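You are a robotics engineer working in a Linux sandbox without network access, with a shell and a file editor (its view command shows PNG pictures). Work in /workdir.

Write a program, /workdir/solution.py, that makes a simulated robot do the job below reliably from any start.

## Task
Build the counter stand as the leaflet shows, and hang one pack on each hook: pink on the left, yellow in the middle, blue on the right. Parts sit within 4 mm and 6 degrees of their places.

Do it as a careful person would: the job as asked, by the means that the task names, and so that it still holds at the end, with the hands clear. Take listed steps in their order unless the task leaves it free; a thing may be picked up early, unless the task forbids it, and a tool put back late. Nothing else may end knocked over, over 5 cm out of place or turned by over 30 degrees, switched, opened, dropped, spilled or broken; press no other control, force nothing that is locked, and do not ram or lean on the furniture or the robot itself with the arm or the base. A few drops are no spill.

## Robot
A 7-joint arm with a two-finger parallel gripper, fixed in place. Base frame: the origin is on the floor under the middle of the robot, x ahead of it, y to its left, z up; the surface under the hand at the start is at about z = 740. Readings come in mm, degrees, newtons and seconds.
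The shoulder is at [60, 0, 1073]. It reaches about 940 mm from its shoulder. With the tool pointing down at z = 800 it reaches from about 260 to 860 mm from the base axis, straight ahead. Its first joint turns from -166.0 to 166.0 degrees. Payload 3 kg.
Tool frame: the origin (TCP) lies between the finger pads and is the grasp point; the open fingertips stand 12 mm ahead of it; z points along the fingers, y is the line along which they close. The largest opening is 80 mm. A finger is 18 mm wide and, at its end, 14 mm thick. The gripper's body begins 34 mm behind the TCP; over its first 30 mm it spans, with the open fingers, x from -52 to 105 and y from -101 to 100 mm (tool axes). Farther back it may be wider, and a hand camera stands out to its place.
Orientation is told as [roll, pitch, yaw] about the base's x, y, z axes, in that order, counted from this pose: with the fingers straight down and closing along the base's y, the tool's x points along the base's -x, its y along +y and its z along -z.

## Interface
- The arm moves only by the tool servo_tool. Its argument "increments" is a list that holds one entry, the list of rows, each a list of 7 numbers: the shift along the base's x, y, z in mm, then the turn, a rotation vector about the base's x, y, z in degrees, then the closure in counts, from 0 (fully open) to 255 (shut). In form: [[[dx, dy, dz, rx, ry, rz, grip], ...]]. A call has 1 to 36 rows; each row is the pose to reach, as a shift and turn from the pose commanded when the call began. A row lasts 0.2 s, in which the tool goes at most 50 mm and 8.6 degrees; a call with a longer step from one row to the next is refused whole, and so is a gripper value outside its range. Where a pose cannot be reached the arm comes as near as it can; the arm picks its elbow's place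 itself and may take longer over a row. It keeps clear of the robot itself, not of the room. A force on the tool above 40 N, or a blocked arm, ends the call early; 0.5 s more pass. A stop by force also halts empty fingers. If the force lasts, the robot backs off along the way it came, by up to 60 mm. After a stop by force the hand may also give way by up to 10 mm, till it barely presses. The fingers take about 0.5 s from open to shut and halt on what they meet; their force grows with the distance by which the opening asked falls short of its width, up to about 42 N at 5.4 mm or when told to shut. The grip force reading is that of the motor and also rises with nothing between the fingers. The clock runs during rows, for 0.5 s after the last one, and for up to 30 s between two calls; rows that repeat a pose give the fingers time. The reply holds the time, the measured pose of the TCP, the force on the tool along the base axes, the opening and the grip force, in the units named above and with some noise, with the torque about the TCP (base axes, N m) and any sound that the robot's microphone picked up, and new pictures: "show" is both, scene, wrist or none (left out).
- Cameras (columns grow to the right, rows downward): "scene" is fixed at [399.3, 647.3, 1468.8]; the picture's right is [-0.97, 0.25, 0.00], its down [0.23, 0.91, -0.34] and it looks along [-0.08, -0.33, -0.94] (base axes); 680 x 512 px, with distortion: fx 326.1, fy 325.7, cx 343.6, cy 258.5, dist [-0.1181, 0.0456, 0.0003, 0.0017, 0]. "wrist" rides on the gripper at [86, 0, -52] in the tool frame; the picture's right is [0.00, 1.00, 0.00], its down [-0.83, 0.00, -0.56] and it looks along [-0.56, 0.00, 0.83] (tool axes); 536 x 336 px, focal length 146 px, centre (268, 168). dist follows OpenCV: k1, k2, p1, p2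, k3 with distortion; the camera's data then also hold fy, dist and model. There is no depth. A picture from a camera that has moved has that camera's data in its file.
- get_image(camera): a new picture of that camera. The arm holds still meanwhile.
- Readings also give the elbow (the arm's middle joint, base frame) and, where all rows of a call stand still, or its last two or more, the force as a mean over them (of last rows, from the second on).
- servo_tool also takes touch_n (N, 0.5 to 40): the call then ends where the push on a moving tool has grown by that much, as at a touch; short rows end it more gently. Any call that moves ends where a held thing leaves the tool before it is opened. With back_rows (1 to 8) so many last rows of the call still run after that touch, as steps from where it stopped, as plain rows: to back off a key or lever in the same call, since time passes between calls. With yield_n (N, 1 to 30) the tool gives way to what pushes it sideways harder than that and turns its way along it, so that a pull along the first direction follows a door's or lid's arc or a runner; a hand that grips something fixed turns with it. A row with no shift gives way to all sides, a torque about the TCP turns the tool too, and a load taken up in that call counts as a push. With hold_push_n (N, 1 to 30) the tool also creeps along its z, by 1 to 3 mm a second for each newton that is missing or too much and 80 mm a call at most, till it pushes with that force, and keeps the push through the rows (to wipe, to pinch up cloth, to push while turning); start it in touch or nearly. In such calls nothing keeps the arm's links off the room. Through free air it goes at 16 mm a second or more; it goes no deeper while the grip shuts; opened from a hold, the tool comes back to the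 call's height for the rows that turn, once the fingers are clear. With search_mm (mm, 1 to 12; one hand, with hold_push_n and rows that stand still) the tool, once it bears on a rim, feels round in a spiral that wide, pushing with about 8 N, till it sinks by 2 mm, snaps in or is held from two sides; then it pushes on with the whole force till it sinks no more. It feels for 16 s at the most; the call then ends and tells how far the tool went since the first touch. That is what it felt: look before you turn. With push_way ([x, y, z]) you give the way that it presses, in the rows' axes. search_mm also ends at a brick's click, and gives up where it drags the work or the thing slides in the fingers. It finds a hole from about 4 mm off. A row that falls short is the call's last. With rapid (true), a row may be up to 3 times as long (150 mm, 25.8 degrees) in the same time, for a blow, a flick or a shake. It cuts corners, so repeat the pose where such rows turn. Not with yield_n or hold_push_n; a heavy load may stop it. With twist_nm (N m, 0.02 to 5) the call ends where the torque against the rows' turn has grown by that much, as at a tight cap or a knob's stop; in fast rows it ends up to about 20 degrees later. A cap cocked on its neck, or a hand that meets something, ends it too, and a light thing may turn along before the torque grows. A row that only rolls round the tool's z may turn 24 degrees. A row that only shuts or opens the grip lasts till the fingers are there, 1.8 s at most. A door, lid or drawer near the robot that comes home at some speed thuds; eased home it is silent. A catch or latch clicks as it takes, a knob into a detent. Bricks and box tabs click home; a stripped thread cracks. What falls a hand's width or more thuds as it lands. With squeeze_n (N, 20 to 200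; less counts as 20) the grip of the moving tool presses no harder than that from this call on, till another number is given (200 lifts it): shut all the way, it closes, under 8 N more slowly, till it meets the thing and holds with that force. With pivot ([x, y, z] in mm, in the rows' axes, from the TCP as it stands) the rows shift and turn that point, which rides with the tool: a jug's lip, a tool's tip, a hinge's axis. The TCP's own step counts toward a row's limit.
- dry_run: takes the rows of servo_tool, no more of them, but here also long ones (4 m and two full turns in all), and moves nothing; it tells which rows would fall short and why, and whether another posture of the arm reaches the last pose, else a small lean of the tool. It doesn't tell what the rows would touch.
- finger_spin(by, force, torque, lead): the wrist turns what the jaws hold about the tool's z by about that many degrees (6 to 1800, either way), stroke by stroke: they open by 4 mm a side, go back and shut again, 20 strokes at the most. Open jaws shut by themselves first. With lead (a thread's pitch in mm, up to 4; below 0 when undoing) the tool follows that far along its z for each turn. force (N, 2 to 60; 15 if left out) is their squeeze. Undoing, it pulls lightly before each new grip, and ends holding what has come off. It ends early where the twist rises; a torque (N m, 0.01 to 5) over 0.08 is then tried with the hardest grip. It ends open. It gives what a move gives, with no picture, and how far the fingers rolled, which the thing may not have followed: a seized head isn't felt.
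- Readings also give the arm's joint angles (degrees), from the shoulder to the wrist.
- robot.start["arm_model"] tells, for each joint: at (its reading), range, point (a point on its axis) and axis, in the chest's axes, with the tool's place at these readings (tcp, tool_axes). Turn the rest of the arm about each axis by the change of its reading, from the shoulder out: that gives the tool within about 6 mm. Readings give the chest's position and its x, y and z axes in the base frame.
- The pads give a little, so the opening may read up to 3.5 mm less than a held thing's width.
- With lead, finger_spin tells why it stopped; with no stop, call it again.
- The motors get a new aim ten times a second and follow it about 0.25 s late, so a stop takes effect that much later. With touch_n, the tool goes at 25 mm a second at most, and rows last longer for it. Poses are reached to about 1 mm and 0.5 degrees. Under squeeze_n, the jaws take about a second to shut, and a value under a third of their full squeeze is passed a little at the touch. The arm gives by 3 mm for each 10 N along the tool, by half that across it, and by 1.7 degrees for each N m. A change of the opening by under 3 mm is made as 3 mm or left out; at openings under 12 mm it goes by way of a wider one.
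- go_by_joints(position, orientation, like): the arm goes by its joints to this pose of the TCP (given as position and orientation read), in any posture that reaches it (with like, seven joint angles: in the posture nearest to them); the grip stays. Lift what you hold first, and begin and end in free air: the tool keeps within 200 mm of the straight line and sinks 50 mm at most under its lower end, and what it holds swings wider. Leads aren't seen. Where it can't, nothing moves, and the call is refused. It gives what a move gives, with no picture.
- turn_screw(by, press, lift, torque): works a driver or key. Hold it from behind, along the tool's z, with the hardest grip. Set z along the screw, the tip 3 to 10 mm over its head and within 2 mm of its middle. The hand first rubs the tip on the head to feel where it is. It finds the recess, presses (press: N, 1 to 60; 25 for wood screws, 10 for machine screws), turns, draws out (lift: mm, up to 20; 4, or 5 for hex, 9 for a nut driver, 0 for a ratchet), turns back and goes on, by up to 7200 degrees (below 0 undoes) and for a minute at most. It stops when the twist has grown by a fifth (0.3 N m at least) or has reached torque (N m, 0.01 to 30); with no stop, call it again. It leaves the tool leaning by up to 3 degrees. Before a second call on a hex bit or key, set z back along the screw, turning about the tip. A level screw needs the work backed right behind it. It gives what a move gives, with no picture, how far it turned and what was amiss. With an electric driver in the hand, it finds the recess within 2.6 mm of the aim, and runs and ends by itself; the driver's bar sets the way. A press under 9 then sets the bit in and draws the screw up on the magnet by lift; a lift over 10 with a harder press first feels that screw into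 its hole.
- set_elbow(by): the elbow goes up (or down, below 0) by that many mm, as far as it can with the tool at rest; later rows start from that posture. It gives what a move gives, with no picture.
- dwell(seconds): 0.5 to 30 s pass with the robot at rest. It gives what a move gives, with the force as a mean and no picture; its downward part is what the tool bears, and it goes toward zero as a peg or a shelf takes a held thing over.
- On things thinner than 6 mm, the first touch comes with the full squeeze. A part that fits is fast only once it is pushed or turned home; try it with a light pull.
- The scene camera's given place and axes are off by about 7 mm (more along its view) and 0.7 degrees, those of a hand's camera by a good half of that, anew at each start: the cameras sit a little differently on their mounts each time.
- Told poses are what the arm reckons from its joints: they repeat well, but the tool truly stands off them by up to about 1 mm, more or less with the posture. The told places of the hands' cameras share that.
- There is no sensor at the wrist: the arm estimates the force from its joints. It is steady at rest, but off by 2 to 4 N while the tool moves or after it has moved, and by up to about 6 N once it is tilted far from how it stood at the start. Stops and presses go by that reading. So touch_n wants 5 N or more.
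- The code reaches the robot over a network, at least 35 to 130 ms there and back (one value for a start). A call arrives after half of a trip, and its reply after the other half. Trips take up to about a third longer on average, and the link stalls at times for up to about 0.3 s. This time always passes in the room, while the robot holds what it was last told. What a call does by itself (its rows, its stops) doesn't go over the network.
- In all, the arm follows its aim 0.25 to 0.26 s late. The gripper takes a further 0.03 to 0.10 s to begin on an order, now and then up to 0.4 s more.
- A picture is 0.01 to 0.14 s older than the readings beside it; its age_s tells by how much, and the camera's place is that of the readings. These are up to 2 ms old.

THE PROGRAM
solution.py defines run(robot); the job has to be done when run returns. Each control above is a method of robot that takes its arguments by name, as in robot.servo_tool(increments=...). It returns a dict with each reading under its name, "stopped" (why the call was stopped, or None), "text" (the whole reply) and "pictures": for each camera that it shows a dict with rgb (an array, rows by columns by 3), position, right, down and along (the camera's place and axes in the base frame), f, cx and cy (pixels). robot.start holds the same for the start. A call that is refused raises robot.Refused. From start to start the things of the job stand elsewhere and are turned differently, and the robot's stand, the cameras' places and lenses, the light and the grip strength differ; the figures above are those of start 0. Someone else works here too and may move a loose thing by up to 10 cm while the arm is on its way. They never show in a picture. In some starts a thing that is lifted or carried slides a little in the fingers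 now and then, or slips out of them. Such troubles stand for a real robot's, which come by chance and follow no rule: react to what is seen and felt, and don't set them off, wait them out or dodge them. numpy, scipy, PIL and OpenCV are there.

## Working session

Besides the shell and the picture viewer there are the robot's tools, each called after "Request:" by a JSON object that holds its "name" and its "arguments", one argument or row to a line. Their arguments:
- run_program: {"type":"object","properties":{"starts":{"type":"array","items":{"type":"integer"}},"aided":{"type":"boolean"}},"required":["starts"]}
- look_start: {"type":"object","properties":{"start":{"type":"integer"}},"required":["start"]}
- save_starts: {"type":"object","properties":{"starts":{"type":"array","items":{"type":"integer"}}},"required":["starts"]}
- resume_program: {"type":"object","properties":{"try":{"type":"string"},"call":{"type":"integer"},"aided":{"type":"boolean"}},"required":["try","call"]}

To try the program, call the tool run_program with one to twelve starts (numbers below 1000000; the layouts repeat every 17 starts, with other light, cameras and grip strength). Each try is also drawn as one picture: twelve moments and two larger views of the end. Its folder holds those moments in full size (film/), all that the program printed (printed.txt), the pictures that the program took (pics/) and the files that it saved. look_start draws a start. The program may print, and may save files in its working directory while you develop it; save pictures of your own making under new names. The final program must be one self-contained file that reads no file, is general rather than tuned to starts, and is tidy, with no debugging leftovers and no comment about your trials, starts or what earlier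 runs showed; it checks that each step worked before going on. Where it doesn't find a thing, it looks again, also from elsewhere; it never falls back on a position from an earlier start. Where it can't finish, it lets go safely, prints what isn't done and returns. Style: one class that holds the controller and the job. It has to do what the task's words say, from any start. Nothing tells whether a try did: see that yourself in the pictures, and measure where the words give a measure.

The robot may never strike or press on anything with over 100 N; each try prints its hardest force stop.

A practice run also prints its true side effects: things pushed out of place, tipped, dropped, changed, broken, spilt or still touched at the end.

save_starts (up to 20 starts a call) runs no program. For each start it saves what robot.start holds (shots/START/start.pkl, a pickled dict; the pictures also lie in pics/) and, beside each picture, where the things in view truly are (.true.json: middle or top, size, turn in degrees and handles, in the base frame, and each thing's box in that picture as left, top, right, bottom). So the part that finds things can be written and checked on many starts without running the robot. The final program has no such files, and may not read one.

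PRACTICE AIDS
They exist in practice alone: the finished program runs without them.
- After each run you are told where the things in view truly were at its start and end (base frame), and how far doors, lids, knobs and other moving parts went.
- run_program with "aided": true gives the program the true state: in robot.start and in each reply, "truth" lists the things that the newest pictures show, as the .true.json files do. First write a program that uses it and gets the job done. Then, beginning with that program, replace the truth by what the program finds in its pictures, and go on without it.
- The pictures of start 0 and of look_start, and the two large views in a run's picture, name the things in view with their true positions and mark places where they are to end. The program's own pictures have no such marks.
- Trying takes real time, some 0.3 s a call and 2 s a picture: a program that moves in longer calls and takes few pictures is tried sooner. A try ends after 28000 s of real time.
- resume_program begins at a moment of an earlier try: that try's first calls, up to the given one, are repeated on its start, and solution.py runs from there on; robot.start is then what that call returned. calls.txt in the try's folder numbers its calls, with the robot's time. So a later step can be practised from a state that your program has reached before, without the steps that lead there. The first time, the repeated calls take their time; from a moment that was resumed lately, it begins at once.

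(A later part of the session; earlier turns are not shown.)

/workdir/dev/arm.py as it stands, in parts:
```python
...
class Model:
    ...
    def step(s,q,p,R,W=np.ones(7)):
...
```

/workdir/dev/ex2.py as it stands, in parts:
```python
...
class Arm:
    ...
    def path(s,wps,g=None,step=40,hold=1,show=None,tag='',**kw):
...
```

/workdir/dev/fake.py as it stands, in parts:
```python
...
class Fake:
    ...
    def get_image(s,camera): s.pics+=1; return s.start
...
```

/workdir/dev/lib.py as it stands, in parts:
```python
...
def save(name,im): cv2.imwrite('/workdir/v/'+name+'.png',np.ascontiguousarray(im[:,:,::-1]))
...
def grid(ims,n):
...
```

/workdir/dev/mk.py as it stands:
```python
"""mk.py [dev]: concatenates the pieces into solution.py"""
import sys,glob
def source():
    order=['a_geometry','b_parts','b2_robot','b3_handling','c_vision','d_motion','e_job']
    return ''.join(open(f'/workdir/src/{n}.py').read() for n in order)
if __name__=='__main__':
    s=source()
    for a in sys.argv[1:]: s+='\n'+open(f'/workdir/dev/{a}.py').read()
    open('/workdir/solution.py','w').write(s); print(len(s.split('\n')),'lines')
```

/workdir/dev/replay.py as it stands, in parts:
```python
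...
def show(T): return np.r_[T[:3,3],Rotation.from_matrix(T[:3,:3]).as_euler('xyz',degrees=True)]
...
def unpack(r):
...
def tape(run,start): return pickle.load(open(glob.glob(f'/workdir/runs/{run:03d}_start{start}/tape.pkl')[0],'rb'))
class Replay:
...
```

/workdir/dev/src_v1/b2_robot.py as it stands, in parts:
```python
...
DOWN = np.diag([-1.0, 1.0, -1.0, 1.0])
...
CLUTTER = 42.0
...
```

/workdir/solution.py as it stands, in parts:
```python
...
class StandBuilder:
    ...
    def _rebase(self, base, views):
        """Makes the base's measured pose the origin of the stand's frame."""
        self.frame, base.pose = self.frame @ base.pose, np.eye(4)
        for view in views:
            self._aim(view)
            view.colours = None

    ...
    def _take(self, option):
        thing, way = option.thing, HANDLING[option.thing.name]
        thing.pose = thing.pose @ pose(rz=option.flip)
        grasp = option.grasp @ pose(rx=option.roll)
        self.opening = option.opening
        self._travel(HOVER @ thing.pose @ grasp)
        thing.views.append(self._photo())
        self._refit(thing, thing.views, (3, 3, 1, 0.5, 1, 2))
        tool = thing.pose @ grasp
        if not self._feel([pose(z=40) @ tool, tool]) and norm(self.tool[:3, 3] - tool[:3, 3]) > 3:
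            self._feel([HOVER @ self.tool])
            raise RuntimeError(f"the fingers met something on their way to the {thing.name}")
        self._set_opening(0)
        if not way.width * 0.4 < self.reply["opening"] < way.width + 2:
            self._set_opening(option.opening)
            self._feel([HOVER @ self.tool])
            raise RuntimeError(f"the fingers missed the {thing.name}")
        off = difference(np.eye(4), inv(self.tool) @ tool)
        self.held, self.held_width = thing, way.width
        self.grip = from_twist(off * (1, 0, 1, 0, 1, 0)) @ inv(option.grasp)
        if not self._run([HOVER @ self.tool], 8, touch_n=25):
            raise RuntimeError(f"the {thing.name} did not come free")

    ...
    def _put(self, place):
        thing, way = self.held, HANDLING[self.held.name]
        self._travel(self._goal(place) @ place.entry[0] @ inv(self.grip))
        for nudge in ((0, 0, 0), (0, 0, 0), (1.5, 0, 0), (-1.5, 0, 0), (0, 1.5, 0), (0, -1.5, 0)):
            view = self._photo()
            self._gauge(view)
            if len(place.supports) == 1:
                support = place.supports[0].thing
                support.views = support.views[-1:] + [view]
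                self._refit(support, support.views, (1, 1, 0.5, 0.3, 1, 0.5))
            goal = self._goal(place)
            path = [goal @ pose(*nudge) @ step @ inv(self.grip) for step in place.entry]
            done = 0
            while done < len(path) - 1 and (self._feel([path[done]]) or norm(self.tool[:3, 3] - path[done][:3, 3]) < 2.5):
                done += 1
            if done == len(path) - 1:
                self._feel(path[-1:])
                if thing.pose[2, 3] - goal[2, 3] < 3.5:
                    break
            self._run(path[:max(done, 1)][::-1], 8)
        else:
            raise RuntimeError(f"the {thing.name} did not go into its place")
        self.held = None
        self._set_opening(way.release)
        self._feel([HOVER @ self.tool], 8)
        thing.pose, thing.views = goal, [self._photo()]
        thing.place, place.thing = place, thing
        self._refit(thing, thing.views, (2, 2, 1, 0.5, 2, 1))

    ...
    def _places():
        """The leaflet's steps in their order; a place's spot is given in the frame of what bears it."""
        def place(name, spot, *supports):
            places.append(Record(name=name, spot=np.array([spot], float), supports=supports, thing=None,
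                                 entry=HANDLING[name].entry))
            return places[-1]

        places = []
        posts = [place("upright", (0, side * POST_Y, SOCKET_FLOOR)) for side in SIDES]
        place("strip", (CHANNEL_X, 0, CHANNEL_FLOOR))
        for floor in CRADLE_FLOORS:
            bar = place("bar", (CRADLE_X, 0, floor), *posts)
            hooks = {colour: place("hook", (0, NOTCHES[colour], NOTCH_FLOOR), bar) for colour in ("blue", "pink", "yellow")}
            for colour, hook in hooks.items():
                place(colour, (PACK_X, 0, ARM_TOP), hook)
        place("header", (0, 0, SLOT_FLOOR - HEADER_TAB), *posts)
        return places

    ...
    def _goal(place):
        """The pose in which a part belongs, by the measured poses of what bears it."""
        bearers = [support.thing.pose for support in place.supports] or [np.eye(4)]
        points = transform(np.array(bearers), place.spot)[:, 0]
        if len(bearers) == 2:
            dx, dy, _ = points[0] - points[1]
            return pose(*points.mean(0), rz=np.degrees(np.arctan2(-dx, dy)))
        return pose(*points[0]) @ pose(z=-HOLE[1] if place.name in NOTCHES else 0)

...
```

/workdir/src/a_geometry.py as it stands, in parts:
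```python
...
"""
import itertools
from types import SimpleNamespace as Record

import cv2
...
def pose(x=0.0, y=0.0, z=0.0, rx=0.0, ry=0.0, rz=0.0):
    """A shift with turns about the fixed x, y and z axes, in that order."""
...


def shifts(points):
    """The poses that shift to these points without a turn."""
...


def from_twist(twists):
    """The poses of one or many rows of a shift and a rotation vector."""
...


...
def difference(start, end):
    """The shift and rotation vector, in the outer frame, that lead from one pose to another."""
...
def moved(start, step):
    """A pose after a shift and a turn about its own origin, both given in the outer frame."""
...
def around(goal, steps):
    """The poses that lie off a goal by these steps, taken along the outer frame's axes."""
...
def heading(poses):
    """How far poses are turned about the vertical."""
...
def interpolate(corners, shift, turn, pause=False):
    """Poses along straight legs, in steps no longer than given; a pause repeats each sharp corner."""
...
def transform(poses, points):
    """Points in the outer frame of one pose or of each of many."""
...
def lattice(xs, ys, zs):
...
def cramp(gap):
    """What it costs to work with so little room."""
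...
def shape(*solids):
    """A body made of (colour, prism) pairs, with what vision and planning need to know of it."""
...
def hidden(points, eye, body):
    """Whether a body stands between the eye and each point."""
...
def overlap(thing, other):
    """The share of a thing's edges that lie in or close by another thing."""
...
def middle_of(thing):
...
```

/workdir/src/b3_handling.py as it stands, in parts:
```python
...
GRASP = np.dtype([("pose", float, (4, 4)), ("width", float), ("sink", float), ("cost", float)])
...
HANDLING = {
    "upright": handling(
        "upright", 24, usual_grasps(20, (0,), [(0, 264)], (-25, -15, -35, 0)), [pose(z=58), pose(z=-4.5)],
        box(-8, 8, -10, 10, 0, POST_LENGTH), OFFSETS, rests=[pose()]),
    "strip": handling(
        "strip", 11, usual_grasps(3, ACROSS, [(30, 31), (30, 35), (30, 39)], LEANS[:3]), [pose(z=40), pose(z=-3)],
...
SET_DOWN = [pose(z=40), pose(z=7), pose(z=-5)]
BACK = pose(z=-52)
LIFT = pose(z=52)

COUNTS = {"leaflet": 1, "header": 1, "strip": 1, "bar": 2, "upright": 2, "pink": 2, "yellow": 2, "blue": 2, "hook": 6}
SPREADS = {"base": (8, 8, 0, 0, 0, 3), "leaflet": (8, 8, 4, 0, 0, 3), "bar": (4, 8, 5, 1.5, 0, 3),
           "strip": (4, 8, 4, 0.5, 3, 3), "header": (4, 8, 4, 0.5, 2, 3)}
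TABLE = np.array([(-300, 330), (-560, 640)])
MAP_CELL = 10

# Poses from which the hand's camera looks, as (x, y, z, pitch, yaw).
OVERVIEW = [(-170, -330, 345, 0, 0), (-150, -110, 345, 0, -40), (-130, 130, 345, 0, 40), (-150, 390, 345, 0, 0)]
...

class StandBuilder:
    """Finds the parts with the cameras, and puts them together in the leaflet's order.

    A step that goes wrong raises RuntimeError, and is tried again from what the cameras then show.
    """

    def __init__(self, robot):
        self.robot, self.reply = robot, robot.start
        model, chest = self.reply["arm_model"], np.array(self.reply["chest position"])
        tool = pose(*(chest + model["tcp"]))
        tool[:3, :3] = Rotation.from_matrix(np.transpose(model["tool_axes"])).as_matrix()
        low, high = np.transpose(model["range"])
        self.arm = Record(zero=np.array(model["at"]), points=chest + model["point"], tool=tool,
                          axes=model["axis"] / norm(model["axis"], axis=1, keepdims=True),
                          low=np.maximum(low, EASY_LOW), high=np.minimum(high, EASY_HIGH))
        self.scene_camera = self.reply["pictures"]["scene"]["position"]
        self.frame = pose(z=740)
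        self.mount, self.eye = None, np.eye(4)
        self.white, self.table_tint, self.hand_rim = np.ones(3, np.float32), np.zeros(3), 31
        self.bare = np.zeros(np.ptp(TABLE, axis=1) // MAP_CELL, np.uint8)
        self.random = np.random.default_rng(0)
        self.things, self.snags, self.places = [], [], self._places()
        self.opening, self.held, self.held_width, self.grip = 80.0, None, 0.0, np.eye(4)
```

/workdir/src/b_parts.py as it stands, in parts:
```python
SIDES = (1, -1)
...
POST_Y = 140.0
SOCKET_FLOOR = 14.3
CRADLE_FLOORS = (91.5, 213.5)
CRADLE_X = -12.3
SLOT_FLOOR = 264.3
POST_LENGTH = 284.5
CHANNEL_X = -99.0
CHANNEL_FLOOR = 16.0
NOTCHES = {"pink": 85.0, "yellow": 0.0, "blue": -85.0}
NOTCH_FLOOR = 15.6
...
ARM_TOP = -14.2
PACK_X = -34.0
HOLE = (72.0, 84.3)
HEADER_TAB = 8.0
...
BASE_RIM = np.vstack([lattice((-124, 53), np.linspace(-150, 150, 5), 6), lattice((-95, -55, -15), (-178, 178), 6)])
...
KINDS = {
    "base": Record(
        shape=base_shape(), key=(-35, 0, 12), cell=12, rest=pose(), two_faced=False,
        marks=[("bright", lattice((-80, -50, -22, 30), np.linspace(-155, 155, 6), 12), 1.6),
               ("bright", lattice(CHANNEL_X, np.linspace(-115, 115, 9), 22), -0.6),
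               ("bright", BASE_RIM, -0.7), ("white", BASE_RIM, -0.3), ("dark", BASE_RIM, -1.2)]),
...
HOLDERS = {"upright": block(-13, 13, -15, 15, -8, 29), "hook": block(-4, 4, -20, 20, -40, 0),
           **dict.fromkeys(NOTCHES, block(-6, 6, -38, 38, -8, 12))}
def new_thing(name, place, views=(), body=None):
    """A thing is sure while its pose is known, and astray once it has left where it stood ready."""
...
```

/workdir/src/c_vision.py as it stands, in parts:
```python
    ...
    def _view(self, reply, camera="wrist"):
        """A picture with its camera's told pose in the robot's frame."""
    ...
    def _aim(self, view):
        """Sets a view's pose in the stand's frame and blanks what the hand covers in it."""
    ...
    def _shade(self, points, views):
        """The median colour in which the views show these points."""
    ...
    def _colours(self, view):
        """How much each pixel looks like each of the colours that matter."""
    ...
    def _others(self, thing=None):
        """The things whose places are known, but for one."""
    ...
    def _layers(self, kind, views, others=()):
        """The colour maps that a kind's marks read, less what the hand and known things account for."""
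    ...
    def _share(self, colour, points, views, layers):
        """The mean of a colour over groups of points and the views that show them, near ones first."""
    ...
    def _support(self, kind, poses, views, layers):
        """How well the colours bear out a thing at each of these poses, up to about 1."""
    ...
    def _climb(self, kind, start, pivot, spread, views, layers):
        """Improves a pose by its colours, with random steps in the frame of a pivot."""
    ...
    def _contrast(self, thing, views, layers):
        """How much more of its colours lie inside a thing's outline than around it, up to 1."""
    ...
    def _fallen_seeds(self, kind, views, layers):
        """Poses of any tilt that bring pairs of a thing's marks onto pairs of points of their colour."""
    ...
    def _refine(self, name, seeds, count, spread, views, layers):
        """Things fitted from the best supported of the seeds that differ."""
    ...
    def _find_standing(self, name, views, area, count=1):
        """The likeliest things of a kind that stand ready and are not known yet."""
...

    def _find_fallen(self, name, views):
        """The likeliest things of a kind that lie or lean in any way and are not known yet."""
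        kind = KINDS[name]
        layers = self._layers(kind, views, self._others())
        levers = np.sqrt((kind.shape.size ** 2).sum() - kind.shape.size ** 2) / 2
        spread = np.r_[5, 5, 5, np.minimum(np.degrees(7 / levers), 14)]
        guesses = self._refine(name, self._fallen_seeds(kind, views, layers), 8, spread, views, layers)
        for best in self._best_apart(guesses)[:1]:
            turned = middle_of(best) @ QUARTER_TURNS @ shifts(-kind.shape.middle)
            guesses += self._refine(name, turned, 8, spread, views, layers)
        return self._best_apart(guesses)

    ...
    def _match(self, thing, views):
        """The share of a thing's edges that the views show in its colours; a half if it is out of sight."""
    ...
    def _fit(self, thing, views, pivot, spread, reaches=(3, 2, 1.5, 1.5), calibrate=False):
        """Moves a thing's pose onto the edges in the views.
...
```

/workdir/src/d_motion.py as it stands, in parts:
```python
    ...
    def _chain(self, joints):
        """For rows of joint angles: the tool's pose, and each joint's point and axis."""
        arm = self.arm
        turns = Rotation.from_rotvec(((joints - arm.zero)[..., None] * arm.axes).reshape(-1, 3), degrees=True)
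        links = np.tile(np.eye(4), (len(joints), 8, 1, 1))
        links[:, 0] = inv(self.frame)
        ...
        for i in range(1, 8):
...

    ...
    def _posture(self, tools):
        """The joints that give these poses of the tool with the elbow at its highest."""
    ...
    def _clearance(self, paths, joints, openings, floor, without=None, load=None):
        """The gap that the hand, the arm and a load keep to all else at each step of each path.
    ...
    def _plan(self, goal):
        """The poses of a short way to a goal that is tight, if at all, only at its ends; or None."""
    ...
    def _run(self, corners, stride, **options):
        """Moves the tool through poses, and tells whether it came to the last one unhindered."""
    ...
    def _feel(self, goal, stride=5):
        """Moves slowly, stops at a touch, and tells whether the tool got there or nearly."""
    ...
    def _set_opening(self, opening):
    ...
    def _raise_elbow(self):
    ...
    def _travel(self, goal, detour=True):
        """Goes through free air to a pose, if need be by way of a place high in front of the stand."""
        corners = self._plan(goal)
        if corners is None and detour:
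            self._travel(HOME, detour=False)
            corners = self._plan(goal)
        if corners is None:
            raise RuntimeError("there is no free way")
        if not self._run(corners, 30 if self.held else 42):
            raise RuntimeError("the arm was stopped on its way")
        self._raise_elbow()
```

```bash
cd /workdir; cat > src/e_job.py <<'E'

    # ------------------------------------------------------------------ looking

    def _photo(self, camera="wrist"):
        return self._view(self.robot.get_image(camera=camera), camera)

    def _roomy(self, goals):
        """Whether the hand can stand freely at each of these poses."""
        opening = max(self.opening, self.reply["opening"])
        return self._clearance(goals[:, None], self._posture(goals), opening, CLUTTER)[:, 0] > 12

    def _look_from(self, goals):
        """Takes a picture from each of the poses that the hand can get to."""
        return [self._photo() for goal in goals[self._roomy(goals)] if self._travel(goal)]

    def _look_at(self, point, distance, count):
        """Takes pictures of a point from well spread sides, from farther off where there is no room."""
        pitches, yaws, scales = lattice((-20, 0, 20), range(0, 360, 30), (1, 1.3, 1.7)).T
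        turns = stations(*((*point, pitch, yaw) for pitch, yaw in zip(pitches, yaws)))
        goals = turns @ shifts(-self.mount[:3, 3] - np.outer(scales * distance, SIGHT))
        sights, eyes = goals[:, :3, :3] @ SIGHT, (goals @ self.mount)[:, :3, 3]
        covered = [any(hidden(np.array([point]) - 15 * sight, eye, other)[0] for other in self._others())
                   for sight, eye in zip(sights, eyes)]
        wrists = self._posture(goals)[:, 6]
        merits = np.where(self._roomy(goals), -scales - covered - np.abs(wrists) / 1000, -np.inf)
        chosen, novelty = [], np.ones(len(goals))
        for _ in range(count):
            chosen.append((merits + novelty + 0.1 * sights[:, 2]).argmax())
            novelty = np.minimum(novelty, norm(sights - sights[chosen[-1]], axis=1))
            merits[chosen[-1]] = -np.inf
        return self._look_from(goals[sorted(chosen, key=lambda k: wrists[k] * -self.reply["joint angles"][6])])

    def _rebase(self, base, views):
        """Makes the base's measured pose the origin of the stand's frame."""
        self.frame, base.pose = self.frame @ base.pose, np.eye(4)
        for view in views:
            self._aim(view)
            view.colours = None

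    def _find_base(self):
        """Finds the base, calibrates the hand's camera on it, and gives the pictures taken for that."""
        self.frame, self.eye, self.hand_rim, self.things = pose(z=TABLE_HEIGHT), np.eye(4), 31, []
        if self.mishap:
            self._run([pose(rz=-np.copysign(25, self.tool[1, 3])) @ self.tool], 30)
        self.things = self._find_standing("base", [self._photo("scene"), self._photo()], ((150, 950), (-800, 800)))
        if not self.things or self.things[0].score < 0.3:
            raise RuntimeError("the base was not found")
        base, kind, spread = self.things[0], KINDS["base"], (10, 10, 1, 0.005, 0.005, 2)
        base.pose = pose(*base.pose[:2, 3], rz=heading(base.pose))
        self._rebase(base, [])
        views = self._look_from(OVERVIEW if self.tool[1, 3] < 0 else OVERVIEW[::-1])
        if len(views) < 2:
            raise RuntimeError("the base is out of reach")
        white = self._shade(kind.marks[0][1], views)
        table = self._shade(BASE_RIM, views) / white
        self.white, self.table_tint = white / white[1], np.log(table / table[1])
        base.pose = self._climb(kind, base.pose, base.pose, (12, 12, 0, 0, 0, 2), views, self._layers(kind, views))[1]
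        self._fit(base, views, base.pose, spread, (4, 3, 3, 2, 1.5, 1.5), calibrate=True)
        self.hand_rim = 7
        self._rebase(base, views)
        if self._match(base, views) < 0.3:
            raise RuntimeError("the base was not found")
        views += self._look_from(BASE_VIEWS)
        self._fit(base, views, base.pose, spread, (4, 3, 2, 1.5, 1.5, 1), calibrate=True)
        self._rebase(base, views)
        return views

    def _survey(self):
        """Finds the base, the parts that stand ready, and where the table is bare."""
        views = self._find_base() + self._look_from(STOCK_VIEWS)
        for name, count in COUNTS.items():
            while count:
                found = [thing for thing in self._find_standing(name, views, TABLE, count) if thing.score > 0.42]
                if not found:
                    break
                count -= len(found)
                self.things += found
                for thing in found:
                    thing.sure = thing.score > CLEAR_SCORE or name not in HANDLING
        self.things += [new_thing("holder", thing.pose, body=HOLDERS[thing.name])
                        for thing in self._others() if thing.name in HOLDERS]
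        cells = lattice(*(np.arange(low, high, MAP_CELL) for low, high in TABLE), 0)[:, None]
        bare = np.max([self._share("table", cells, [view], [self._colours(view)]) for view in views], 0) > 0.5
        bare = np.pad(bare.reshape(self.room.shape)[1:-1, 1:-1].astype(np.uint8), 1)
        self.room = MAP_CELL * cv2.distanceTransform(bare, cv2.DIST_L2, 3)
        self._list_missing()
        self.mishap = None

    def _list_missing(self):
        """Notes the parts that are still to be found."""
        for name in HANDLING:
            for _ in range(COUNTS[name] - sum(thing.name == name for thing in self.things)):
                self.things.append(new_thing(name, pose(*SEARCH_SPOTS[0], -POST_LENGTH)))
                self.things[-1].sure = False

    def _doubt(self, thing):
        """Marks a part as one that has to be found anew."""
        thing.sure = False
        for place in self.places:
            if place.thing is thing:
                place.thing = None

    def _measure(self, thing, views, spread, pivot=None, earlier=()):
        """Measures a part anew, doubts it if the views don't show it there, and tells whether they do."""
        before = thing.pose
        self._fit(thing, [*earlier, *views], middle_of(thing) if pivot is None else pivot, spread, (5, 3, 2, 1.5, 1.5))
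        thing.views = [*earlier, *views]
        if self._match(thing, views) < LEAST_MATCH:
            thing.pose = before
            self._doubt(thing)
        return thing.sure

    def _locate(self, thing):
        """Seeks a part where it was last and then all over the table, and looks closely at what may be it."""
        best, tried, last = None, [], thing.pose
        for spot in [middle_of(thing)[:2, 3], *SEARCH_SPOTS]:
            views = self._look_at((*spot, thing.shape.middle[2]), 330, 3)
            for guess in self._find_fallen(thing.name, views, last)[:2]:
                middle = middle_of(guess)[:3, 3]
                if guess.score < 0.25 or any(norm(middle - point) < 20 for point in tried):
                    continue
                tried.append(middle)
                thing.pose = guess.pose
                close = self._look_at(middle, 150 + thing.shape.size.max() / 6, 4)
                for found in self._find_fallen(thing.name, close, last if overlap(guess, thing) else guess.pose)[:1]:
                    best = found if not best or found.score > best.score else best
                if best and best.score > CLEAR_SCORE:
                    break
            if best and best.score > CLEAR_SCORE:
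                break
        self.things = [other for other in self.things if other is not thing]
        if best and best.score > 0.38:
            best.astray = True
            self.things.append(best)

    def _take_stock(self):
        """After a mishap checks all parts; finds those in doubt, and sees which places are filled."""
        if self.mishap:
            views = self._look_from(OVERVIEW if self.tool[1, 3] < 0 else OVERVIEW[::-1])
            for thing in self._others():
                if thing.name in HANDLING and self._match(thing, views) < LEAST_MATCH:
                    self._doubt(thing)
            self.mishap = None
        for thing in [thing for thing in self.things if not thing.sure]:
            self._locate(thing)
        for place in self.places:
            if not place.thing and all(support.thing for support in place.supports):
                place.thing = next((thing for thing in self._loose(place.name) if self._sits(thing, place)), None)

    # ------------------------------------------------------------------ choosing a move

    def _loose(self, name=None):
        """The known parts, of one kind or of all, that are not in a place."""
        return [thing for thing in self._others() if thing.name in HANDLING and name in (None, thing.name)
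                and not any(place.thing is thing for place in self.places)]

    def _efforts(self, thing, at, entry, grasps, roll=0):
        """What each grasp costs on a part at a pose (endless where there is no room), and the wrist's angle."""
        tools = at @ grasps.pose @ pose(rx=roll)
        costs, wrists = np.full(len(tools), np.inf), np.zeros(len(tools))
        able = (tools[:, 2, 2] < 0.15) & (grasps.sink * roll == 0)
        if able.any():
            steps = interpolate([*around(at, entry), at], 26, 7) @ inv(at)
            paths = np.concatenate([steps @ tools[able, None],
                                    tools[able, None] @ interpolate([np.eye(4), BACK], 26, 7)[1:]], 1)
            joints = self._posture(paths[:, 0])
            gaps = self._clearance(paths, joints, opening_for(thing, grasps.width[able], roll), 0, thing).min(1)
            costs[able], wrists[able] = np.where(gaps > -1, cramp(gaps), np.inf), joints[:, 6]
        return costs, wrists

    def _takes(self, thing, grasps, wrists=0):
        """The ways to take a part as it lies, one for each grasp that has room."""
        ways = list(itertools.product(HANDLING[thing.name].rolls, (0, 180) if thing.kind.two_faced else (0,)))
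        costs = []
        for roll, flip in ways:
            at = thing.pose @ pose(rz=flip)
            efforts, turned = self._efforts(thing, at, [LIFT], grasps, roll)
            for snag in self.snags:
                offs = difference(snag, at @ grasps.pose @ pose(rx=roll))
                efforts += 10 * np.exp(-((offs / 16) ** 2).sum(1))
            costs.append(efforts + grasps.cost + abs(roll) / 2.5 + np.abs(turned - wrists) / 200)
        return [Record(thing=thing, index=k, grasp=grasps[k], cost=cost, roll=ways[way][0], flip=ways[way][1], stop=None)
                for k, (cost, way) in enumerate(zip(np.min(costs, 0), np.argmin(costs, 0))) if cost < np.inf]

    def _direct_move(self, thing, goal, grasps):
        """The best move that brings a part straight into its place, or None."""
        efforts, wrists = self._efforts(thing, goal, HANDLING[thing.name].entry[:-1], grasps)
        able = efforts < np.inf
        moves = self._takes(thing, grasps[able], wrists[able]) if able.any() else []
        for move in moves:
            move.cost += efforts[able][move.index]
        return min(moves, key=lambda move: move.cost, default=None)

    def _stops(self, thing, rests):
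        """Poses in which a part can be set down on bare table or on an upright, with their costs."""
        spots = lattice(*(np.arange(low, high, 30) for low, high in TABLE), 0)
        stops = []
        for yaw in range(0, 360, 30):
            for rest in rests:
                poses = shifts(spots) @ pose(rz=yaw) @ rest
                cells = (transform(poses, thing.shape.points[::4])[..., :2] - TABLE[:, 0]) // MAP_CELL
                cells = np.clip(cells, 0, np.subtract(self.room.shape, 1)).astype(int)
                room = self.room[cells[..., 0], cells[..., 1]].min(1)
                costs = norm(spots[:, :2] - PARKING, axis=1) / 60 + np.maximum(50 - room, 0) / 10
                stops += [(poses[k], costs[k]) for k in np.argsort(costs + 1000 * (room < 20))[:2] if room[k] >= 20]
            stops += [(post.thing.pose @ pose(z=POST_LENGTH, rz=yaw) @ perch, 6)
                      for post in self.places[:2] if post.thing for perch in HANDLING[thing.name].perches]
        others = [other for other in self._others(thing) if other.name != "upright" or other.astray]
        return [(stop, cost) for stop, cost in stops
                if not any(overlap(Record(shape=thing.shape, pose=stop), other) for other in others)]

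    def _stopover_move(self, thing, goal=None):
        """The best move that sets a part down, so that it can go on from there to its goal; or None."""
        way, best = HANDLING[thing.name], None
        moves = sorted(self._takes(thing, way.grasps), key=lambda move: move.cost)[:30]
        onward = way.usual.cost
        if goal is not None:
            onward = self._efforts(thing, goal, way.entry[:-1], way.grasps)[0] + way.grasps.cost
        later = np.argsort(onward)[:30]
        for stop, cost in self._stops(thing, way.rests) if moves else ():
            costs = self._efforts(thing, stop, SET_DOWN[:-1], way.grasps[[move.index for move in moves]])[0]
            costs += [move.cost + cost for move in moves]
            if costs.min() < (best.cost if best else np.inf):
                costs += (self._efforts(thing, stop, [LIFT], way.grasps[later])[0] + onward[later]).min()
            if costs.min() < (best.cost if best else np.inf):
                best = Record(**{**vars(moves[costs.argmin()]), "cost": costs.min(), "stop": stop})
        return best

    def _clearing_move(self, thing, goal):
        """The move that sets aside a loose neighbour which keeps a part from its goal, or None."""
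        points = np.vstack([transform(at, thing.shape.points) for at in (thing.pose, goal)])
        neighbours = sorted((other for other in self._loose() if other is not thing), key=lambda other: norm(
            points[:, None] - transform(other.pose, other.shape.points[::3]), axis=2).min())
        for neighbour in neighbours[:3]:
            things, self.things = self.things, [other for other in self.things if other is not neighbour]
            freed = self._direct_move(thing, goal, HANDLING[thing.name].grasps) or self._stopover_move(thing, goal)
            self.things = things
            move = freed and self._stopover_move(neighbour)
            if move:
                return move
        return None

    def _choose(self, place):
        """The next move for a place.  Stray parts go first; hooks for the right side come from the right."""
        goal, way, loose = self._goal(place), HANDLING[place.name], self._loose(place.name)
        side = -1 if goal[1, 3] < -20 and place.name == "hook" else 1
        plans = (partial(self._direct_move, grasps=way.usual), partial(self._direct_move, grasps=way.grasps),
                 self._stopover_move, self._clearing_move)
        for astray, plan in itertools.product((True, False), plans):
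            moves = [move for thing in loose if thing.astray == astray and (move := plan(thing, goal))]
            if moves:
                return min(moves, key=lambda move: move.cost + side * norm(move.thing.pose[:2, 3]) / 80)
        raise RuntimeError(f"no {place.name} can be taken")

    # ------------------------------------------------------------------ handling

    def _bring(self, goal):
        if not self._travel(goal):
            raise RuntimeError("there is no free way")

    def _take(self, move):
        """Looks at a part from just above, grips it and lifts it."""
        thing, grasp = move.thing, move.grasp
        thing.pose = thing.pose @ pose(rz=move.flip)
        rolled = grasp.pose @ pose(rx=move.roll)
        self.snags.append(thing.pose @ rolled)
        self.opening = opening_for(thing, grasp.width, move.roll)
        self._bring(thing.pose @ rolled @ BACK)
        if not self._measure(thing, [self._photo()], (3, 3, 1, 0.5, 1, 2), earlier=thing.views):
            self.snags.pop()
            raise RuntimeError(f"the {thing.name} is no longer where it was")
        tool = thing.pose @ rolled
        if grasp.sink and tool[2, 2] < -0.996:
            tool = moved(tool, np.r_[0, 0, 0, np.degrees(np.cross(tool[:3, 2], (0, 0, -1)))])
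        if not (self._feel(tool @ pose(z=-40)) and self._feel(tool, 3)):
            self._abandon(thing, f"the fingers met something on their way to the {thing.name}")
        if grasp.sink:
            self._feel(tool @ pose(z=grasp.sink), 1)
            self._run([self.tool @ pose(z=-0.4)], 1)
        self._set_opening(0)
        if not max(0.4 * grasp.width, grasp.width - 3.5) < self.reply["opening"] < grasp.width + 2:
            self._set_opening(opening_for(thing, grasp.width, move.roll))
            self._abandon(thing, f"the fingers missed the {thing.name}")
        self.snags.pop()
        off = difference(np.eye(4), inv(self.tool) @ tool)
        self.held, self.held_width = thing, grasp.width
        self.grip = from_twist(off * (1, 0, 1, 0, 1, 0)) @ inv(grasp.pose)
        if not self._run([LIFT @ self.tool], 8, touch_n=25):
            self.snags.append(tool)
            self._run([tool], 4, touch_n=12)
            self._release()
            self._doubt(thing)
            raise RuntimeError(f"the {thing.name} did not come free")

    def _abandon(self, thing, reason):
        self._feel(self.tool @ BACK)
        self._doubt(thing)
        raise RuntimeError(reason)

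    def _release(self):
        """Opens the fingers and draws them back."""
        thing, self.held = self.held, None
        self._set_opening(opening_for(thing, self.held_width))
        self._feel(self.tool @ BACK, 8)

    def _gauge(self, view):
        """Measures how the part sits in the fingers; it may have slid between them."""
        thing, fits = self.held, []
        for x, z, pitch in lattice(SLIDES, SLIDES, (0, -9, 9)):
            thing.pose = self.tool @ pose(x, 0, z, ry=pitch) @ self.grip
            fits.append((self._match(thing, [view]), thing.pose))
        starts = [self.tool @ self.grip] + [start for _, start in sorted(fits, key=lambda fit: -fit[0])[:12]]
        best = LEAST_MATCH, starts[0]
        for k, thing.pose in enumerate(starts):
            self._fit(thing, [view], self.tool, (3, 0.3, 3, 0.3, 2, 0.3), (5, 3, 2, 1.5, 1.5))
            best = max(best, (self._match(thing, [view]) - 0.05 * (k > 0), thing.pose), key=lambda fit: fit[0])
        thing.pose = best[1]
        self.grip = inv(self.tool) @ thing.pose

    def _set_down(self, stop):
        """Lowers the held part till it touches, and lets go of it."""
        thing = self.held
        self._bring(around(stop, SET_DOWN)[0] @ inv(self.grip))
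        self._gauge(self._photo())
        above, near, below = around(stop, SET_DOWN) @ inv(self.grip)
        if self._feel(above) and self._feel(near):
            self._feel(below, 1)
        self._release()
        self._doubt(thing)

    def _unload(self):
        """Sets the held part down: in one of its rests if the grip allows, or else as it is held."""
        thing = self.held
        grasp = np.rec.array([(inv(self.grip), self.held_width, 0, 0)], GRASP)
        as_held = pose(*-middle_of(thing)[:2, 3], -transform(thing.pose, thing.shape.corners)[:, 2].min()) @ thing.pose
        for rests in (HANDLING[thing.name].rests, [as_held]):
            stops = [(cost + self._efforts(thing, stop, SET_DOWN[:-1], grasp)[0][0], stop)
                     for stop, cost in self._stops(thing, rests)]
            cost, stop = min(stops, key=lambda entry: entry[0], default=(np.inf, None))
            if cost < np.inf:
                return self._set_down(stop)
        self._let_go()

    def _let_go(self):
        """Lowers the held part onto whatever is under it."""
        thing = self.held
        self._feel(pose(z=-self.tool[2, 3]) @ self.tool, 3)
        self._release()
        self._doubt(thing)

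    def _enter(self, path, goal):
        """Feels along the way into a place, and tells whether the part is home; if not, it backs out."""
        done = 0
        while done < len(path) - 1 and self._feel(path[done]):
            done += 1
        if done == len(path) - 1:
            self._feel(path[-1])
            if self.held.pose[2, 3] - goal[2, 3] < 3.5:
                return True
        self._run(path[:max(done, 1)][::-1], 8)
        return False

    def _put(self, place):
        """Brings the held part into its place, lets go and checks how it sits."""
        thing, entry = self.held, HANDLING[place.name].entry
        self._bring(around(self._goal(place), entry)[0] @ inv(self.grip))
        for nudge in NUDGES:
            view = self._photo()
            self._gauge(view)
            if len(place.supports) == 1:
                support = place.supports[0].thing
                if not self._measure(support, [view], (1, 1, 0.5, 0.3, 1, 0.5), earlier=support.views[-1:]):
                    raise RuntimeError(f"the {support.name} is no longer in its place")
            goal = self._goal(place)
            if self._enter(pose(*nudge) @ around(goal, entry) @ inv(self.grip), goal):
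                break
        else:
            raise RuntimeError(f"the {thing.name} did not go into its place")
        self._release()
        thing.pose, thing.astray, place.thing = goal, False, thing
        self._check(place, [self._photo()], (2, 2, 1, 0.5, 2, 1))

    # ------------------------------------------------------------------ the job

    @staticmethod
    def _places():
        """The leaflet's steps in their order; a place's spot is given in the frame of what bears it."""
        def place(name, spot, *supports):
            places.append(Record(name=name, spot=np.array([spot], float), supports=supports, thing=None, tries=0))
            return places[-1]

        places = []
        posts = [place("upright", (0, side * POST_Y, SOCKET_FLOOR)) for side in SIDES]
        place("strip", (CHANNEL_X, 0, CHANNEL_FLOOR))
        for floor in CRADLE_FLOORS:
            bar = place("bar", (CRADLE_X, 0, floor), *posts)
            hooks = {colour: place("hook", (0, NOTCHES[colour], NOTCH_FLOOR), bar)
                     for colour in ("blue", "pink", "yellow")}
            for colour, hook in hooks.items():
                place(colour, (PACK_X, 0, ARM_TOP), hook)
        place("header", (0, 0, SLOT_FLOOR - HEADER_TAB), *posts)
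        return places

    @staticmethod
    def _goal(place):
        """The pose in which a part belongs, by the measured poses of what bears it."""
        bearers = [support.thing.pose for support in place.supports] or [np.eye(4)]
        points = transform(np.array(bearers), place.spot)[:, 0]
        if len(bearers) == 2:
            dx, dy, _ = points[0] - points[1]
            return pose(*points.mean(0), rz=np.degrees(np.arctan2(-dx, dy)))
        return pose(*points[0]) @ pose(z=-HOLE[1] if place.name in NOTCHES else 0)

    def _sits(self, thing, place):
        """Whether a part is in a place; a pack may hang anywhere along its hook."""
        if thing.kind.two_faced and thing.pose[0, 0] < 0:
            thing.pose = thing.pose @ pose(rz=180)
        anchor, limits = (pose(z=HOLE[1]), (24, 7, 4.5, 12, 12, 25)) if place.name in NOTCHES else (
            shifts(thing.shape.middle), (3.5, 3.5, 3.5, 6, 8, 6))
        return (np.abs(difference(self._goal(place) @ anchor, thing.pose @ anchor)) < limits).all()

    def _check(self, place, views, spread, pivot=None):
        """Measures the part in a place, and doubts it unless it sits there."""
        thing = place.thing
        if self._measure(thing, views, spread, pivot) and not self._sits(thing, place):
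            self._doubt(thing)

    def _measure_posts(self, posts):
        views = self._look_from(POST_VIEWS)
        for post in posts:
            post.thing.pose = self._goal(post)
            self._check(post, views, (0.4, 0.4, 0.5, 0.5, 0.5, 0.7), post.thing.pose @ pose(z=15))
        if not all(post.thing for post in posts):
            raise RuntimeError("an upright is not in its socket")

    def _free_hemmed_bar(self):
        """Sets a bar aside if the uprights would later stand in the way of taking it."""
        self._take_stock()
        bars, grasps = self._loose("bar"), HANDLING["bar"].usual
        costs, things = [], self.things
        for self.things in (things + [new_thing("upright", self._goal(post)) for post in self.places[:2]], things):
            costs.append([min((move.cost for move in self._takes(bar, grasps)), default=50) for bar in bars])
        for bar, after, before in zip(bars, *costs):
            if (after > before + 2 or bar.pose[0, 3] > 0) and (move := self._stopover_move(bar)):
                self._take(move)
                self._set_down(move.stop)
                self._take_stock()

    def _advance(self):
        """Makes one move for the first place that is open; with none left, inspects the whole stand."""
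        if self.held:
            self._unload()
        self._take_stock()
        place = next((place for place in self.places if not place.thing and place.tries < TRIES
                      and all(support.thing for support in place.supports)), None)
        if place is None:
            return self._inspect()
        place.tries += 1
        if not self._loose(place.name):
            place.tries += 3
            return self._list_missing()
        if len(place.supports) == 2:
            self._measure_posts(place.supports)
        move = self._choose(place)
        self._take(move)
        return self._put(place) if move.stop is None else self._set_down(move.stop)

    def _inspect(self):
        views = self._look_from(FRONT_VIEWS)
        for place in self.places:
            if place.thing and all(support.thing for support in place.supports):
                spread = (8, 3, 1, 3, 3, 5) if place.name in NOTCHES else (1, 2, 1, 0.5, 1, 0.5)
                self._check(place, views, spread)
        self.inspected = all(thing.sure for thing in self.things)

    def _attempt(self, step):
        """Runs a step, and tells whether it went through."""
        try:
            step()
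        except (RuntimeError, self.robot.Refused) as mishap:
            self.mishap = str(mishap)
            return False
        return True

    def build(self):
        if any(self._attempt(self._survey) for _ in range(5)):
            self._attempt(self._free_hemmed_bar)
            for _ in range(MOVES):
                if self._attempt(self._advance) and self.inspected:
                    break
            if self.held and not self._attempt(self._unload) and self.held:
                self._attempt(self._let_go)
            if not self.inspected:
                self._attempt(partial(self._bring, HOME))
        left = [place.name + " pack" * (place.name in NOTCHES) for place in self.places if not place.thing]
        print(f"Not done: {', '.join(left)}." if left else "The stand is built and the packs hang on their hooks.")


def run(robot):
    StandBuilder(robot).build()
E
python3 - <<'E'
def edit(p,*pairs):
    p='/workdir/src/'+p+'.py'; s=open(p).read()
    for a,b in pairs:
        assert s.count(a)==1,(p,a,s.count(a))
        s=s.replace(a,b)
    open(p,'w').write(s)
edit('a_geometry',('import itertools\n','import itertools\nfrom functools import partial\n'))
edit('d_motion',('''        """Goes through free air to a pose, if need be by way of a place high in front of the stand."""
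        corners = self._plan(goal)
        if corners is None and detour:
            self._travel(HOME, detour=False)
            corners = self._plan(goal)
        if corners is None:
            raise RuntimeError("there is no free way")
''','''        """Goes to a pose, if need be by way of a point high before the stand; tells whether there is a free way."""
        corners = self._plan(goal)
        if corners is None and detour and self._travel(HOME, detour=False):
            corners = self._plan(goal)
        if corners is None:
            return False
'''),('''        self._raise_elbow()
''','''        self._raise_elbow()
        return True
'''))
edit('c_vision',('''    def _find_fallen(self, name, views):
        """The likeliest things of a kind that lie or lean in any way and are not known yet."""
        kind = KINDS[name]
''','''    def _find_fallen(self, name, views, hint):
        """The likeliest things of a kind that lie or lean in any way and are not known yet."""
        if len(views) < 2:
            return []
        kind = KINDS[name]
'''),('''        guesses = self._refine(name, self._fallen_seeds(kind, views, layers), 8, spread, views, layers)
''','''        guesses = self._refine(name, hint[None], 1, spread / 3, views, layers)
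        guesses += self._refine(name, self._fallen_seeds(kind, views, layers), 8, spread, views, layers)
'''))
s=open('/workdir/src/b3_handling.py').read()
i=s.index('TABLE = np.array'); j=s.index('class StandBuilder')
s=s[:i]+'''CLEAR_SCORE = 0.5
LEAST_MATCH = 0.25
TRIES = 10
MOVES = 90

TABLE_HEIGHT = 740.0
TABLE = np.array([(-300, 330), (-560, 640)])
MAP_CELL = 10
PARKING = (-200, 0)
SEARCH_SPOTS = [(-100, 300), (-100, 0), (-130, -300), (120, -300), (120, 0), (0, 500), (-50, -480)]


def stations(*rows):
    """Poses of the tool from rows of (x, y, z, pitch, yaw)."""
    return np.array([pose(x, y, z, ry=pitch, rz=yaw) @ DOWN for x, y, z, pitch, yaw in rows])


# The line, in the tool's frame, along which its camera sees best; and poses from which it looks.
SIGHT = np.array([-0.34, 0, 0.94])
OVERVIEW = stations((-170, -330, 345, 0, 0), (-150, -110, 345, 0, -40), (-130, 130, 345, 0, 40), (-150, 390, 345, 0, 0))
BASE_VIEWS = stations((-60, 40, 120, 0, 80), (-10, 0, 150, -20, 30), (-90, 0, 130, 22, 0), (-60, -20, 120, 0, -80))
STOCK_VIEWS = stations((-190, -230, 220, -10, -25), (-190, -410, 220, -10, 15))
POST_VIEWS = stations((-90, 70, 280, -8, 0), (-90, -70, 280, -8, 0))
FRONT_VIEWS = stations((-170, 60, 230, -25, 0), (-170, -60, 300, -25, 0))
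HOME = pose(-150, 0, 400) @ DOWN


'''+s[j:]
open('/workdir/src/b3_handling.py','w').write(s)
edit('b3_handling',('''LIFT = pose(z=52)
''','''LIFT = pose(z=52)
SLIDES = (0, -4, 4, -8, 8, -12, 12, -16, 16)
NUDGES = [(0, 0), (0, 0), (1.5, 0), (-1.5, 0), (0, 2), (0, -2), (0, 6), (0, -6), (0, 0)]


def opening_for(thing, width, roll=0):
    return np.minimum(width + HANDLING[thing.name].spare + abs(roll) / 5, 80)

'''),('self.frame = pose(z=740)','self.frame = pose(z=TABLE_HEIGHT)'),
('self.bare = np.zeros(np.ptp(TABLE, axis=1) // MAP_CELL, np.uint8)','self.room = np.zeros(np.ptp(TABLE, axis=1) // MAP_CELL)'),
('''self.grip = 80.0, None, 0.0, np.eye(4)
''','''self.grip = 80.0, None, 0.0, np.eye(4)
        self.mishap, self.inspected = None, False

'''))
edit('e_job',("self._find_fallen(thing.name, close, last if overlap(guess, thing) else guess.pose)[:1]","self._find_fallen(thing.name, close, guess.pose)[:1]"))
E
cat > /workdir/dev/ed.py <<'E'
def edit(p,*pairs):
    p='/workdir/src/'+p+'.py' if '/' not in p else p; s=open(p).read()
    for a,b in pairs:
        assert s.count(a)==1,(p,a,s.count(a))
        s=s.replace(a,b)
    open(p,'w').write(s)
E
cd dev; python3 -c "
from mk import source
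exec(source()); print('ok')"
```

```text
ok
```

```bash
cd /workdir/dev; cat > off.py <<'E'
"""offline survey from a tape's photos"""
from replay import *
import re
class Off(StandBuilder):
    def __init__(s,t):
        s.t=t; super().__init__(Replay(t)); s.photos=[n for n,c in enumerate(t) if c[0]=='get_image' and 'wrist' in c[2]['pictures']]
    def at(s,n):
        s.reply=next(s.t[k][2] for k in range(n,-1,-1) if 'position' in s.t[k][2]); return s._view(unpack(s.t[n][2]))
    def _photo(s,camera='wrist'): return s._view(s.robot.start,camera)
    def _look_from(s,goals):
        out=[]
        for g in goals:
            for n in s.photos[:12]:
                s.reply=next(s.t[k][2] for k in range(n,-1,-1) if 'position' in s.t[k][2])
                if norm(s.tool[:3,3]-g[:3,3])<30: out.append(s.at(n)); break
        s.seen=getattr(s,'seen',[])+out
        return out
def surveyed(run,start,fresh=False):
    import os
    b=Off(tape(run,start)); f=f'/tmp/sv_{run}_{start}.pkl'
    if os.path.exists(f) and not fresh:
        b.__dict__.update(pickle.load(open(f,'rb')))
        for th in b.things:
            if th.name in KINDS: th.kind=KINDS[th.name]; th.shape=th.kind.shape
    else:
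        b._survey(); pickle.dump({k:v for k,v in b.__dict__.items() if k in('frame','eye','mount','white','table_tint','hand_rim','room','things','seen')},open(f,'wb'))
    return b
if __name__=='__main__':
    ims=[]
    for a in sys.argv[1:]:
        run,start=map(int,a.split(':')); t=time.time(); b=surveyed(run,start,True)
        print(start,show(b.frame)[2:],'base %.2f %.2f'%(b.things[0].score,b._match(b.things[0],b.seen[:4])),' '.join('%s%.2f/%.2f%s'%(t.name[:2],t.score,b._match(t,b.seen[:4]),'' if t.sure else '?') for t in b.things[1:] if t.name!='holder'),'%.0fs'%(time.time()-t))
E
export OMP_NUM_THREADS=1; (python3 off.py 13:1 13:2 13:3 13:5 13:6 13:7 12:9 > /tmp/o1 2>&1 & python3 off.py 13:8 13:10 13:11 13:12 13:13 13:14 12:4 > /tmp/o2 2>&1; wait); cat /tmp/o1 /tmp/o2
```

```text
1 [741.4  -0.    0.   45. ] base 0.80 0.83 le0.50/0.59 he0.44/0.76? st0.83/0.82 ba0.80/0.90 ba0.79/0.86 up0.63/0.85 up0.58/0.88 pi0.71/0.79 pi0.70/0.74 ye0.63/0.38 ye0.59/0.55 bl0.55/0.44 bl0.53/0.54 ho0.73/0.80 ho0.69/0.84 ho0.67/0.79 ho0.64/0.78 ho0.61/0.78 ho0.54/0.75 15s
2 [740.7  -0.    0.    0. ] base 0.79 0.82 le0.67/0.88 he0.63/0.83 st0.89/0.89 ba0.76/0.83 ba0.48/0.82? up0.67/0.93 up0.67/0.89 pi0.70/0.73 pi0.66/0.57 ye0.64/0.36 ye0.53/0.62 bl0.57/0.59 bl0.54/0.58 ho0.74/0.88 ho0.70/0.88 ho0.66/0.84 ho0.66/0.83 ho0.61/0.86 ho0.55/0.74 13s
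3 [741.4   0.    0.   -0. ] base 0.64 0.79 le0.63/0.91 he0.63/0.84 st0.70/0.63 ba0.76/0.85 ba0.75/0.86 up0.61/0.88 up0.59/0.88 pi0.71/0.63 pi0.71/0.73 ye0.62/0.29 ye0.55/0.51 bl0.55/0.36 bl0.54/0.50 ho0.72/0.82 ho0.69/0.78 ho0.64/0.76 ho0.64/0.75 ho0.64/0.79 ho0.58/0.77 16s
5 [740.7   0.    0.   45.1] base 0.69 0.71 le0.65/0.89 he0.50/0.64? st0.79/0.80 ba0.74/0.79 ba0.72/0.81 up0.59/0.78 up0.54/0.80 pi0.70/0.72 pi0.70/0.64 ye0.63/0.32 ye0.55/0.50 bl0.55/0.45 bl0.53/0.49 ho0.67/0.70 ho0.64/0.72 ho0.61/0.75 ho0.60/0.72 ho0.58/0.78 ho0.51/0.70 16s
6 [740.6  -0.    0.   44.9] base 0.68 0.84 le0.69/0.97 he0.57/0.85 st0.92/0.95 ba0.87/0.90 ba0.45/0.89? up0.58/0.92 pi0.71/0.80 pi0.67/0.74 ye0.71/0.61 ye0.65/0.72 bl0.49/0.37? bl0.49/0.37? ho0.76/0.91 ho0.71/0.90 ho0.69/0.91 ho0.68/0.87 ho0.66/0.91 ho0.64/0.84 up0.00/0.10? 18s
7 [741.  -0.   0.  45.] base 0.78 0.81 le0.69/0.90 he0.56/0.84 st0.84/0.93 ba0.78/0.90 ba0.78/0.90 up0.61/0.85 up0.58/0.89 pi0.75/0.79 pi0.74/0.79 ye0.64/0.42 ye0.61/0.61 bl0.53/0.47 bl0.52/0.54 ho0.72/0.76 ho0.70/0.83 ho0.67/0.85 ho0.65/0.81 ho0.60/0.84 ho0.60/0.75 16s
9 [739.6   0.    0.   45. ] base 0.74 0.76 le0.61/0.81 he0.73/0.79 st0.87/0.79 ba0.74/0.83 ba0.43/0.78? up0.65/0.84 up0.61/0.85 pi0.71/0.61 pi0.70/0.77 ye0.60/0.26 ye0.56/0.52 bl0.53/0.47 bl0.53/0.37 ho0.70/0.75 ho0.67/0.80 ho0.63/0.72 ho0.63/0.76 ho0.56/0.81 ho0.52/0.75 16s
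8 [740.9   0.    0.   45. ] base 0.72 0.81 le0.70/0.91 he0.73/0.75 st0.82/0.83 ba0.85/0.85 ba0.42/0.84? up0.64/0.84 up0.62/0.86 pi0.73/0.67 pi0.67/0.72 ye0.64/0.34 ye0.59/0.55 bl0.57/0.53 bl0.53/0.50 ho0.70/0.78 ho0.69/0.79 ho0.65/0.74 ho0.64/0.73 ho0.62/0.79 ho0.53/0.74 17s
10 [740.8  -0.   -0.   45. ] base 0.79 0.83 le0.69/0.91 he0.60/0.86 st0.91/0.93 ba0.74/0.78 ba0.44/0.86? up0.66/0.89 up0.63/0.89 pi0.76/0.77 pi0.69/0.78 ye0.66/0.41 ye0.61/0.59 bl0.56/0.54 bl0.55/0.53 ho0.73/0.84 ho0.70/0.85 ho0.66/0.81 ho0.66/0.83 ho0.59/0.81 ho0.56/0.81 16s
11 [739.9   0.    0.   45. ] base 0.89 0.81 le0.49/0.74 he0.55/0.78 st0.87/0.87 ba0.78/0.91 ba0.76/0.87 up0.69/0.89 up0.67/0.92 pi0.74/0.75 pi0.70/0.80 ye0.65/0.42 ye0.61/0.63 bl0.55/0.48 bl0.51/0.56 ho0.75/0.87 ho0.70/0.85 ho0.69/0.89 ho0.66/0.90 ho0.63/0.87 ho0.58/0.80 17s
12 [741.2   0.    0.   44.9] base 0.78 0.71 le0.67/0.88 he0.65/0.83 st0.67/0.70 ba0.83/0.77 ba0.79/0.85 up0.65/0.85 up0.63/0.88 pi0.73/0.72 pi0.71/0.60 ye0.62/0.34 ye0.55/0.48 bl0.57/0.52 bl0.53/0.35 ho0.72/0.83 ho0.67/0.78 ho0.65/0.75 ho0.63/0.78 ho0.57/0.79 ho0.56/0.73 16s
13 [740.7   0.    0.   45. ] base 0.69 0.84 le0.66/0.95 he0.69/0.86 st0.87/0.97 ba0.89/0.93 ba0.85/0.95 up0.67/0.93 up0.63/0.95 pi0.74/0.78 pi0.73/0.81 ye0.70/0.53 ye0.64/0.73 bl0.57/0.59 bl0.55/0.54 ho0.78/0.91 ho0.73/0.90 ho0.72/0.95 ho0.71/0.92 ho0.65/0.90 ho0.63/0.92 16s
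14 [740.4   0.    0.   45. ] base 0.67 0.74 le0.62/0.84 he0.60/0.69 ba0.82/0.81 ba0.72/0.73 up0.66/0.82 up0.64/0.85 pi0.73/0.68 pi0.70/0.71 ye0.62/0.33 ye0.54/0.51 bl0.55/0.48 bl0.54/0.46 ho0.71/0.76 ho0.68/0.75 ho0.64/0.76 ho0.63/0.77 ho0.58/0.77 ho0.55/0.68 st0.00/0.02? 16s
4 [740.8  -0.    0.    0. ] base 0.82 0.84 le0.69/0.95 he0.56/0.86 st0.83/0.90 ba0.78/0.92 ba0.77/0.90 up0.60/0.87 up0.56/0.87 pi0.73/0.79 pi0.70/0.79 ye0.63/0.31 ye0.58/0.57 bl0.56/0.48 bl0.53/0.51 ho0.74/0.81 ho0.70/0.83 ho0.67/0.83 ho0.65/0.85 ho0.60/0.85 ho0.57/0.77 15s
```

```bash
cd /workdir/dev; export OMP_NUM_THREADS=1; grep -A4 -m1 SURVEY ../runs/013_start6/log.txt | cut -c1-100; grep -m3 'upright 0' ../runs/013_start6/log.txt; cat > /tmp/s.py <<'E'
from off import *
b=surveyed(13,6)
b.things=[t for t in b.things if t.sure]
f=b._find_standing('upright',b.seen,TABLE,3)
for t in f: print(t.score,show(t.pose))
k=KINDS['upright']; L=b._layers(k,b.seen,b._others())
th=new_thing('upright',pose(65,-250,8)); print(b._support(k,th.pose[None],b.seen,L),b._match(th,b.seen),b._contrast(th,b.seen,L))
ims=[]
for i in (0,1,8):
    v=b.seen[i]; c=b._colours(v)
    ims+=[v.rgb[::-1,::-1],(255*np.dstack([c['white'],c['dark'],c['table']*.6])[::-1,::-1]).astype(np.uint8)]
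ims=ims[::2]+ims[1::2]
lib.save('a',lib.grid(ims,3))
lib.save('b',lib.big(np.dstack([np.clip(b.room*4,0,255).astype(np.uint8)[::-1,::-1]]*3),5))
E
PYTHONPATH=. python3 /tmp/s.py
```

```text
SURVEY frame [524.3 311.2 740.6  -0.1  -0.   44.9] eye [-3.   2.2 -8.4  0.5  0.  -0.4] white [0.9800
    leaflet 0.69 [199.2 323.2   0.7  -0.5  30.4  -1.3]
    header 0.61 [-80.9 369.6   6.3  -0.1   0.5 -90.1]
    strip 0.92 [-82.2 314.6   8.4  -0.2  -1.2 -90.3]
    bar 0.87 [-76.5 252.3   8.5  -0.2  -0.  -91.4]
    upright 0.60 [  65.5 -330.5    6.7    0.1    0.1   -1.1]Traceback (most recent call last):
  File "/tmp/s.py", line 1, in <module>
    from off import *
  File "/workdir/dev/off.py", line 2, in <module>
    from replay import *
  File "/workdir/dev/replay.py", line 4, in <module>
    import lib
  File "/workdir/dev/lib.py", line 1, in <module>
    import pickle, json, cv2, numpy as np
ModuleNotFoundError: No module named 'cv2'
```

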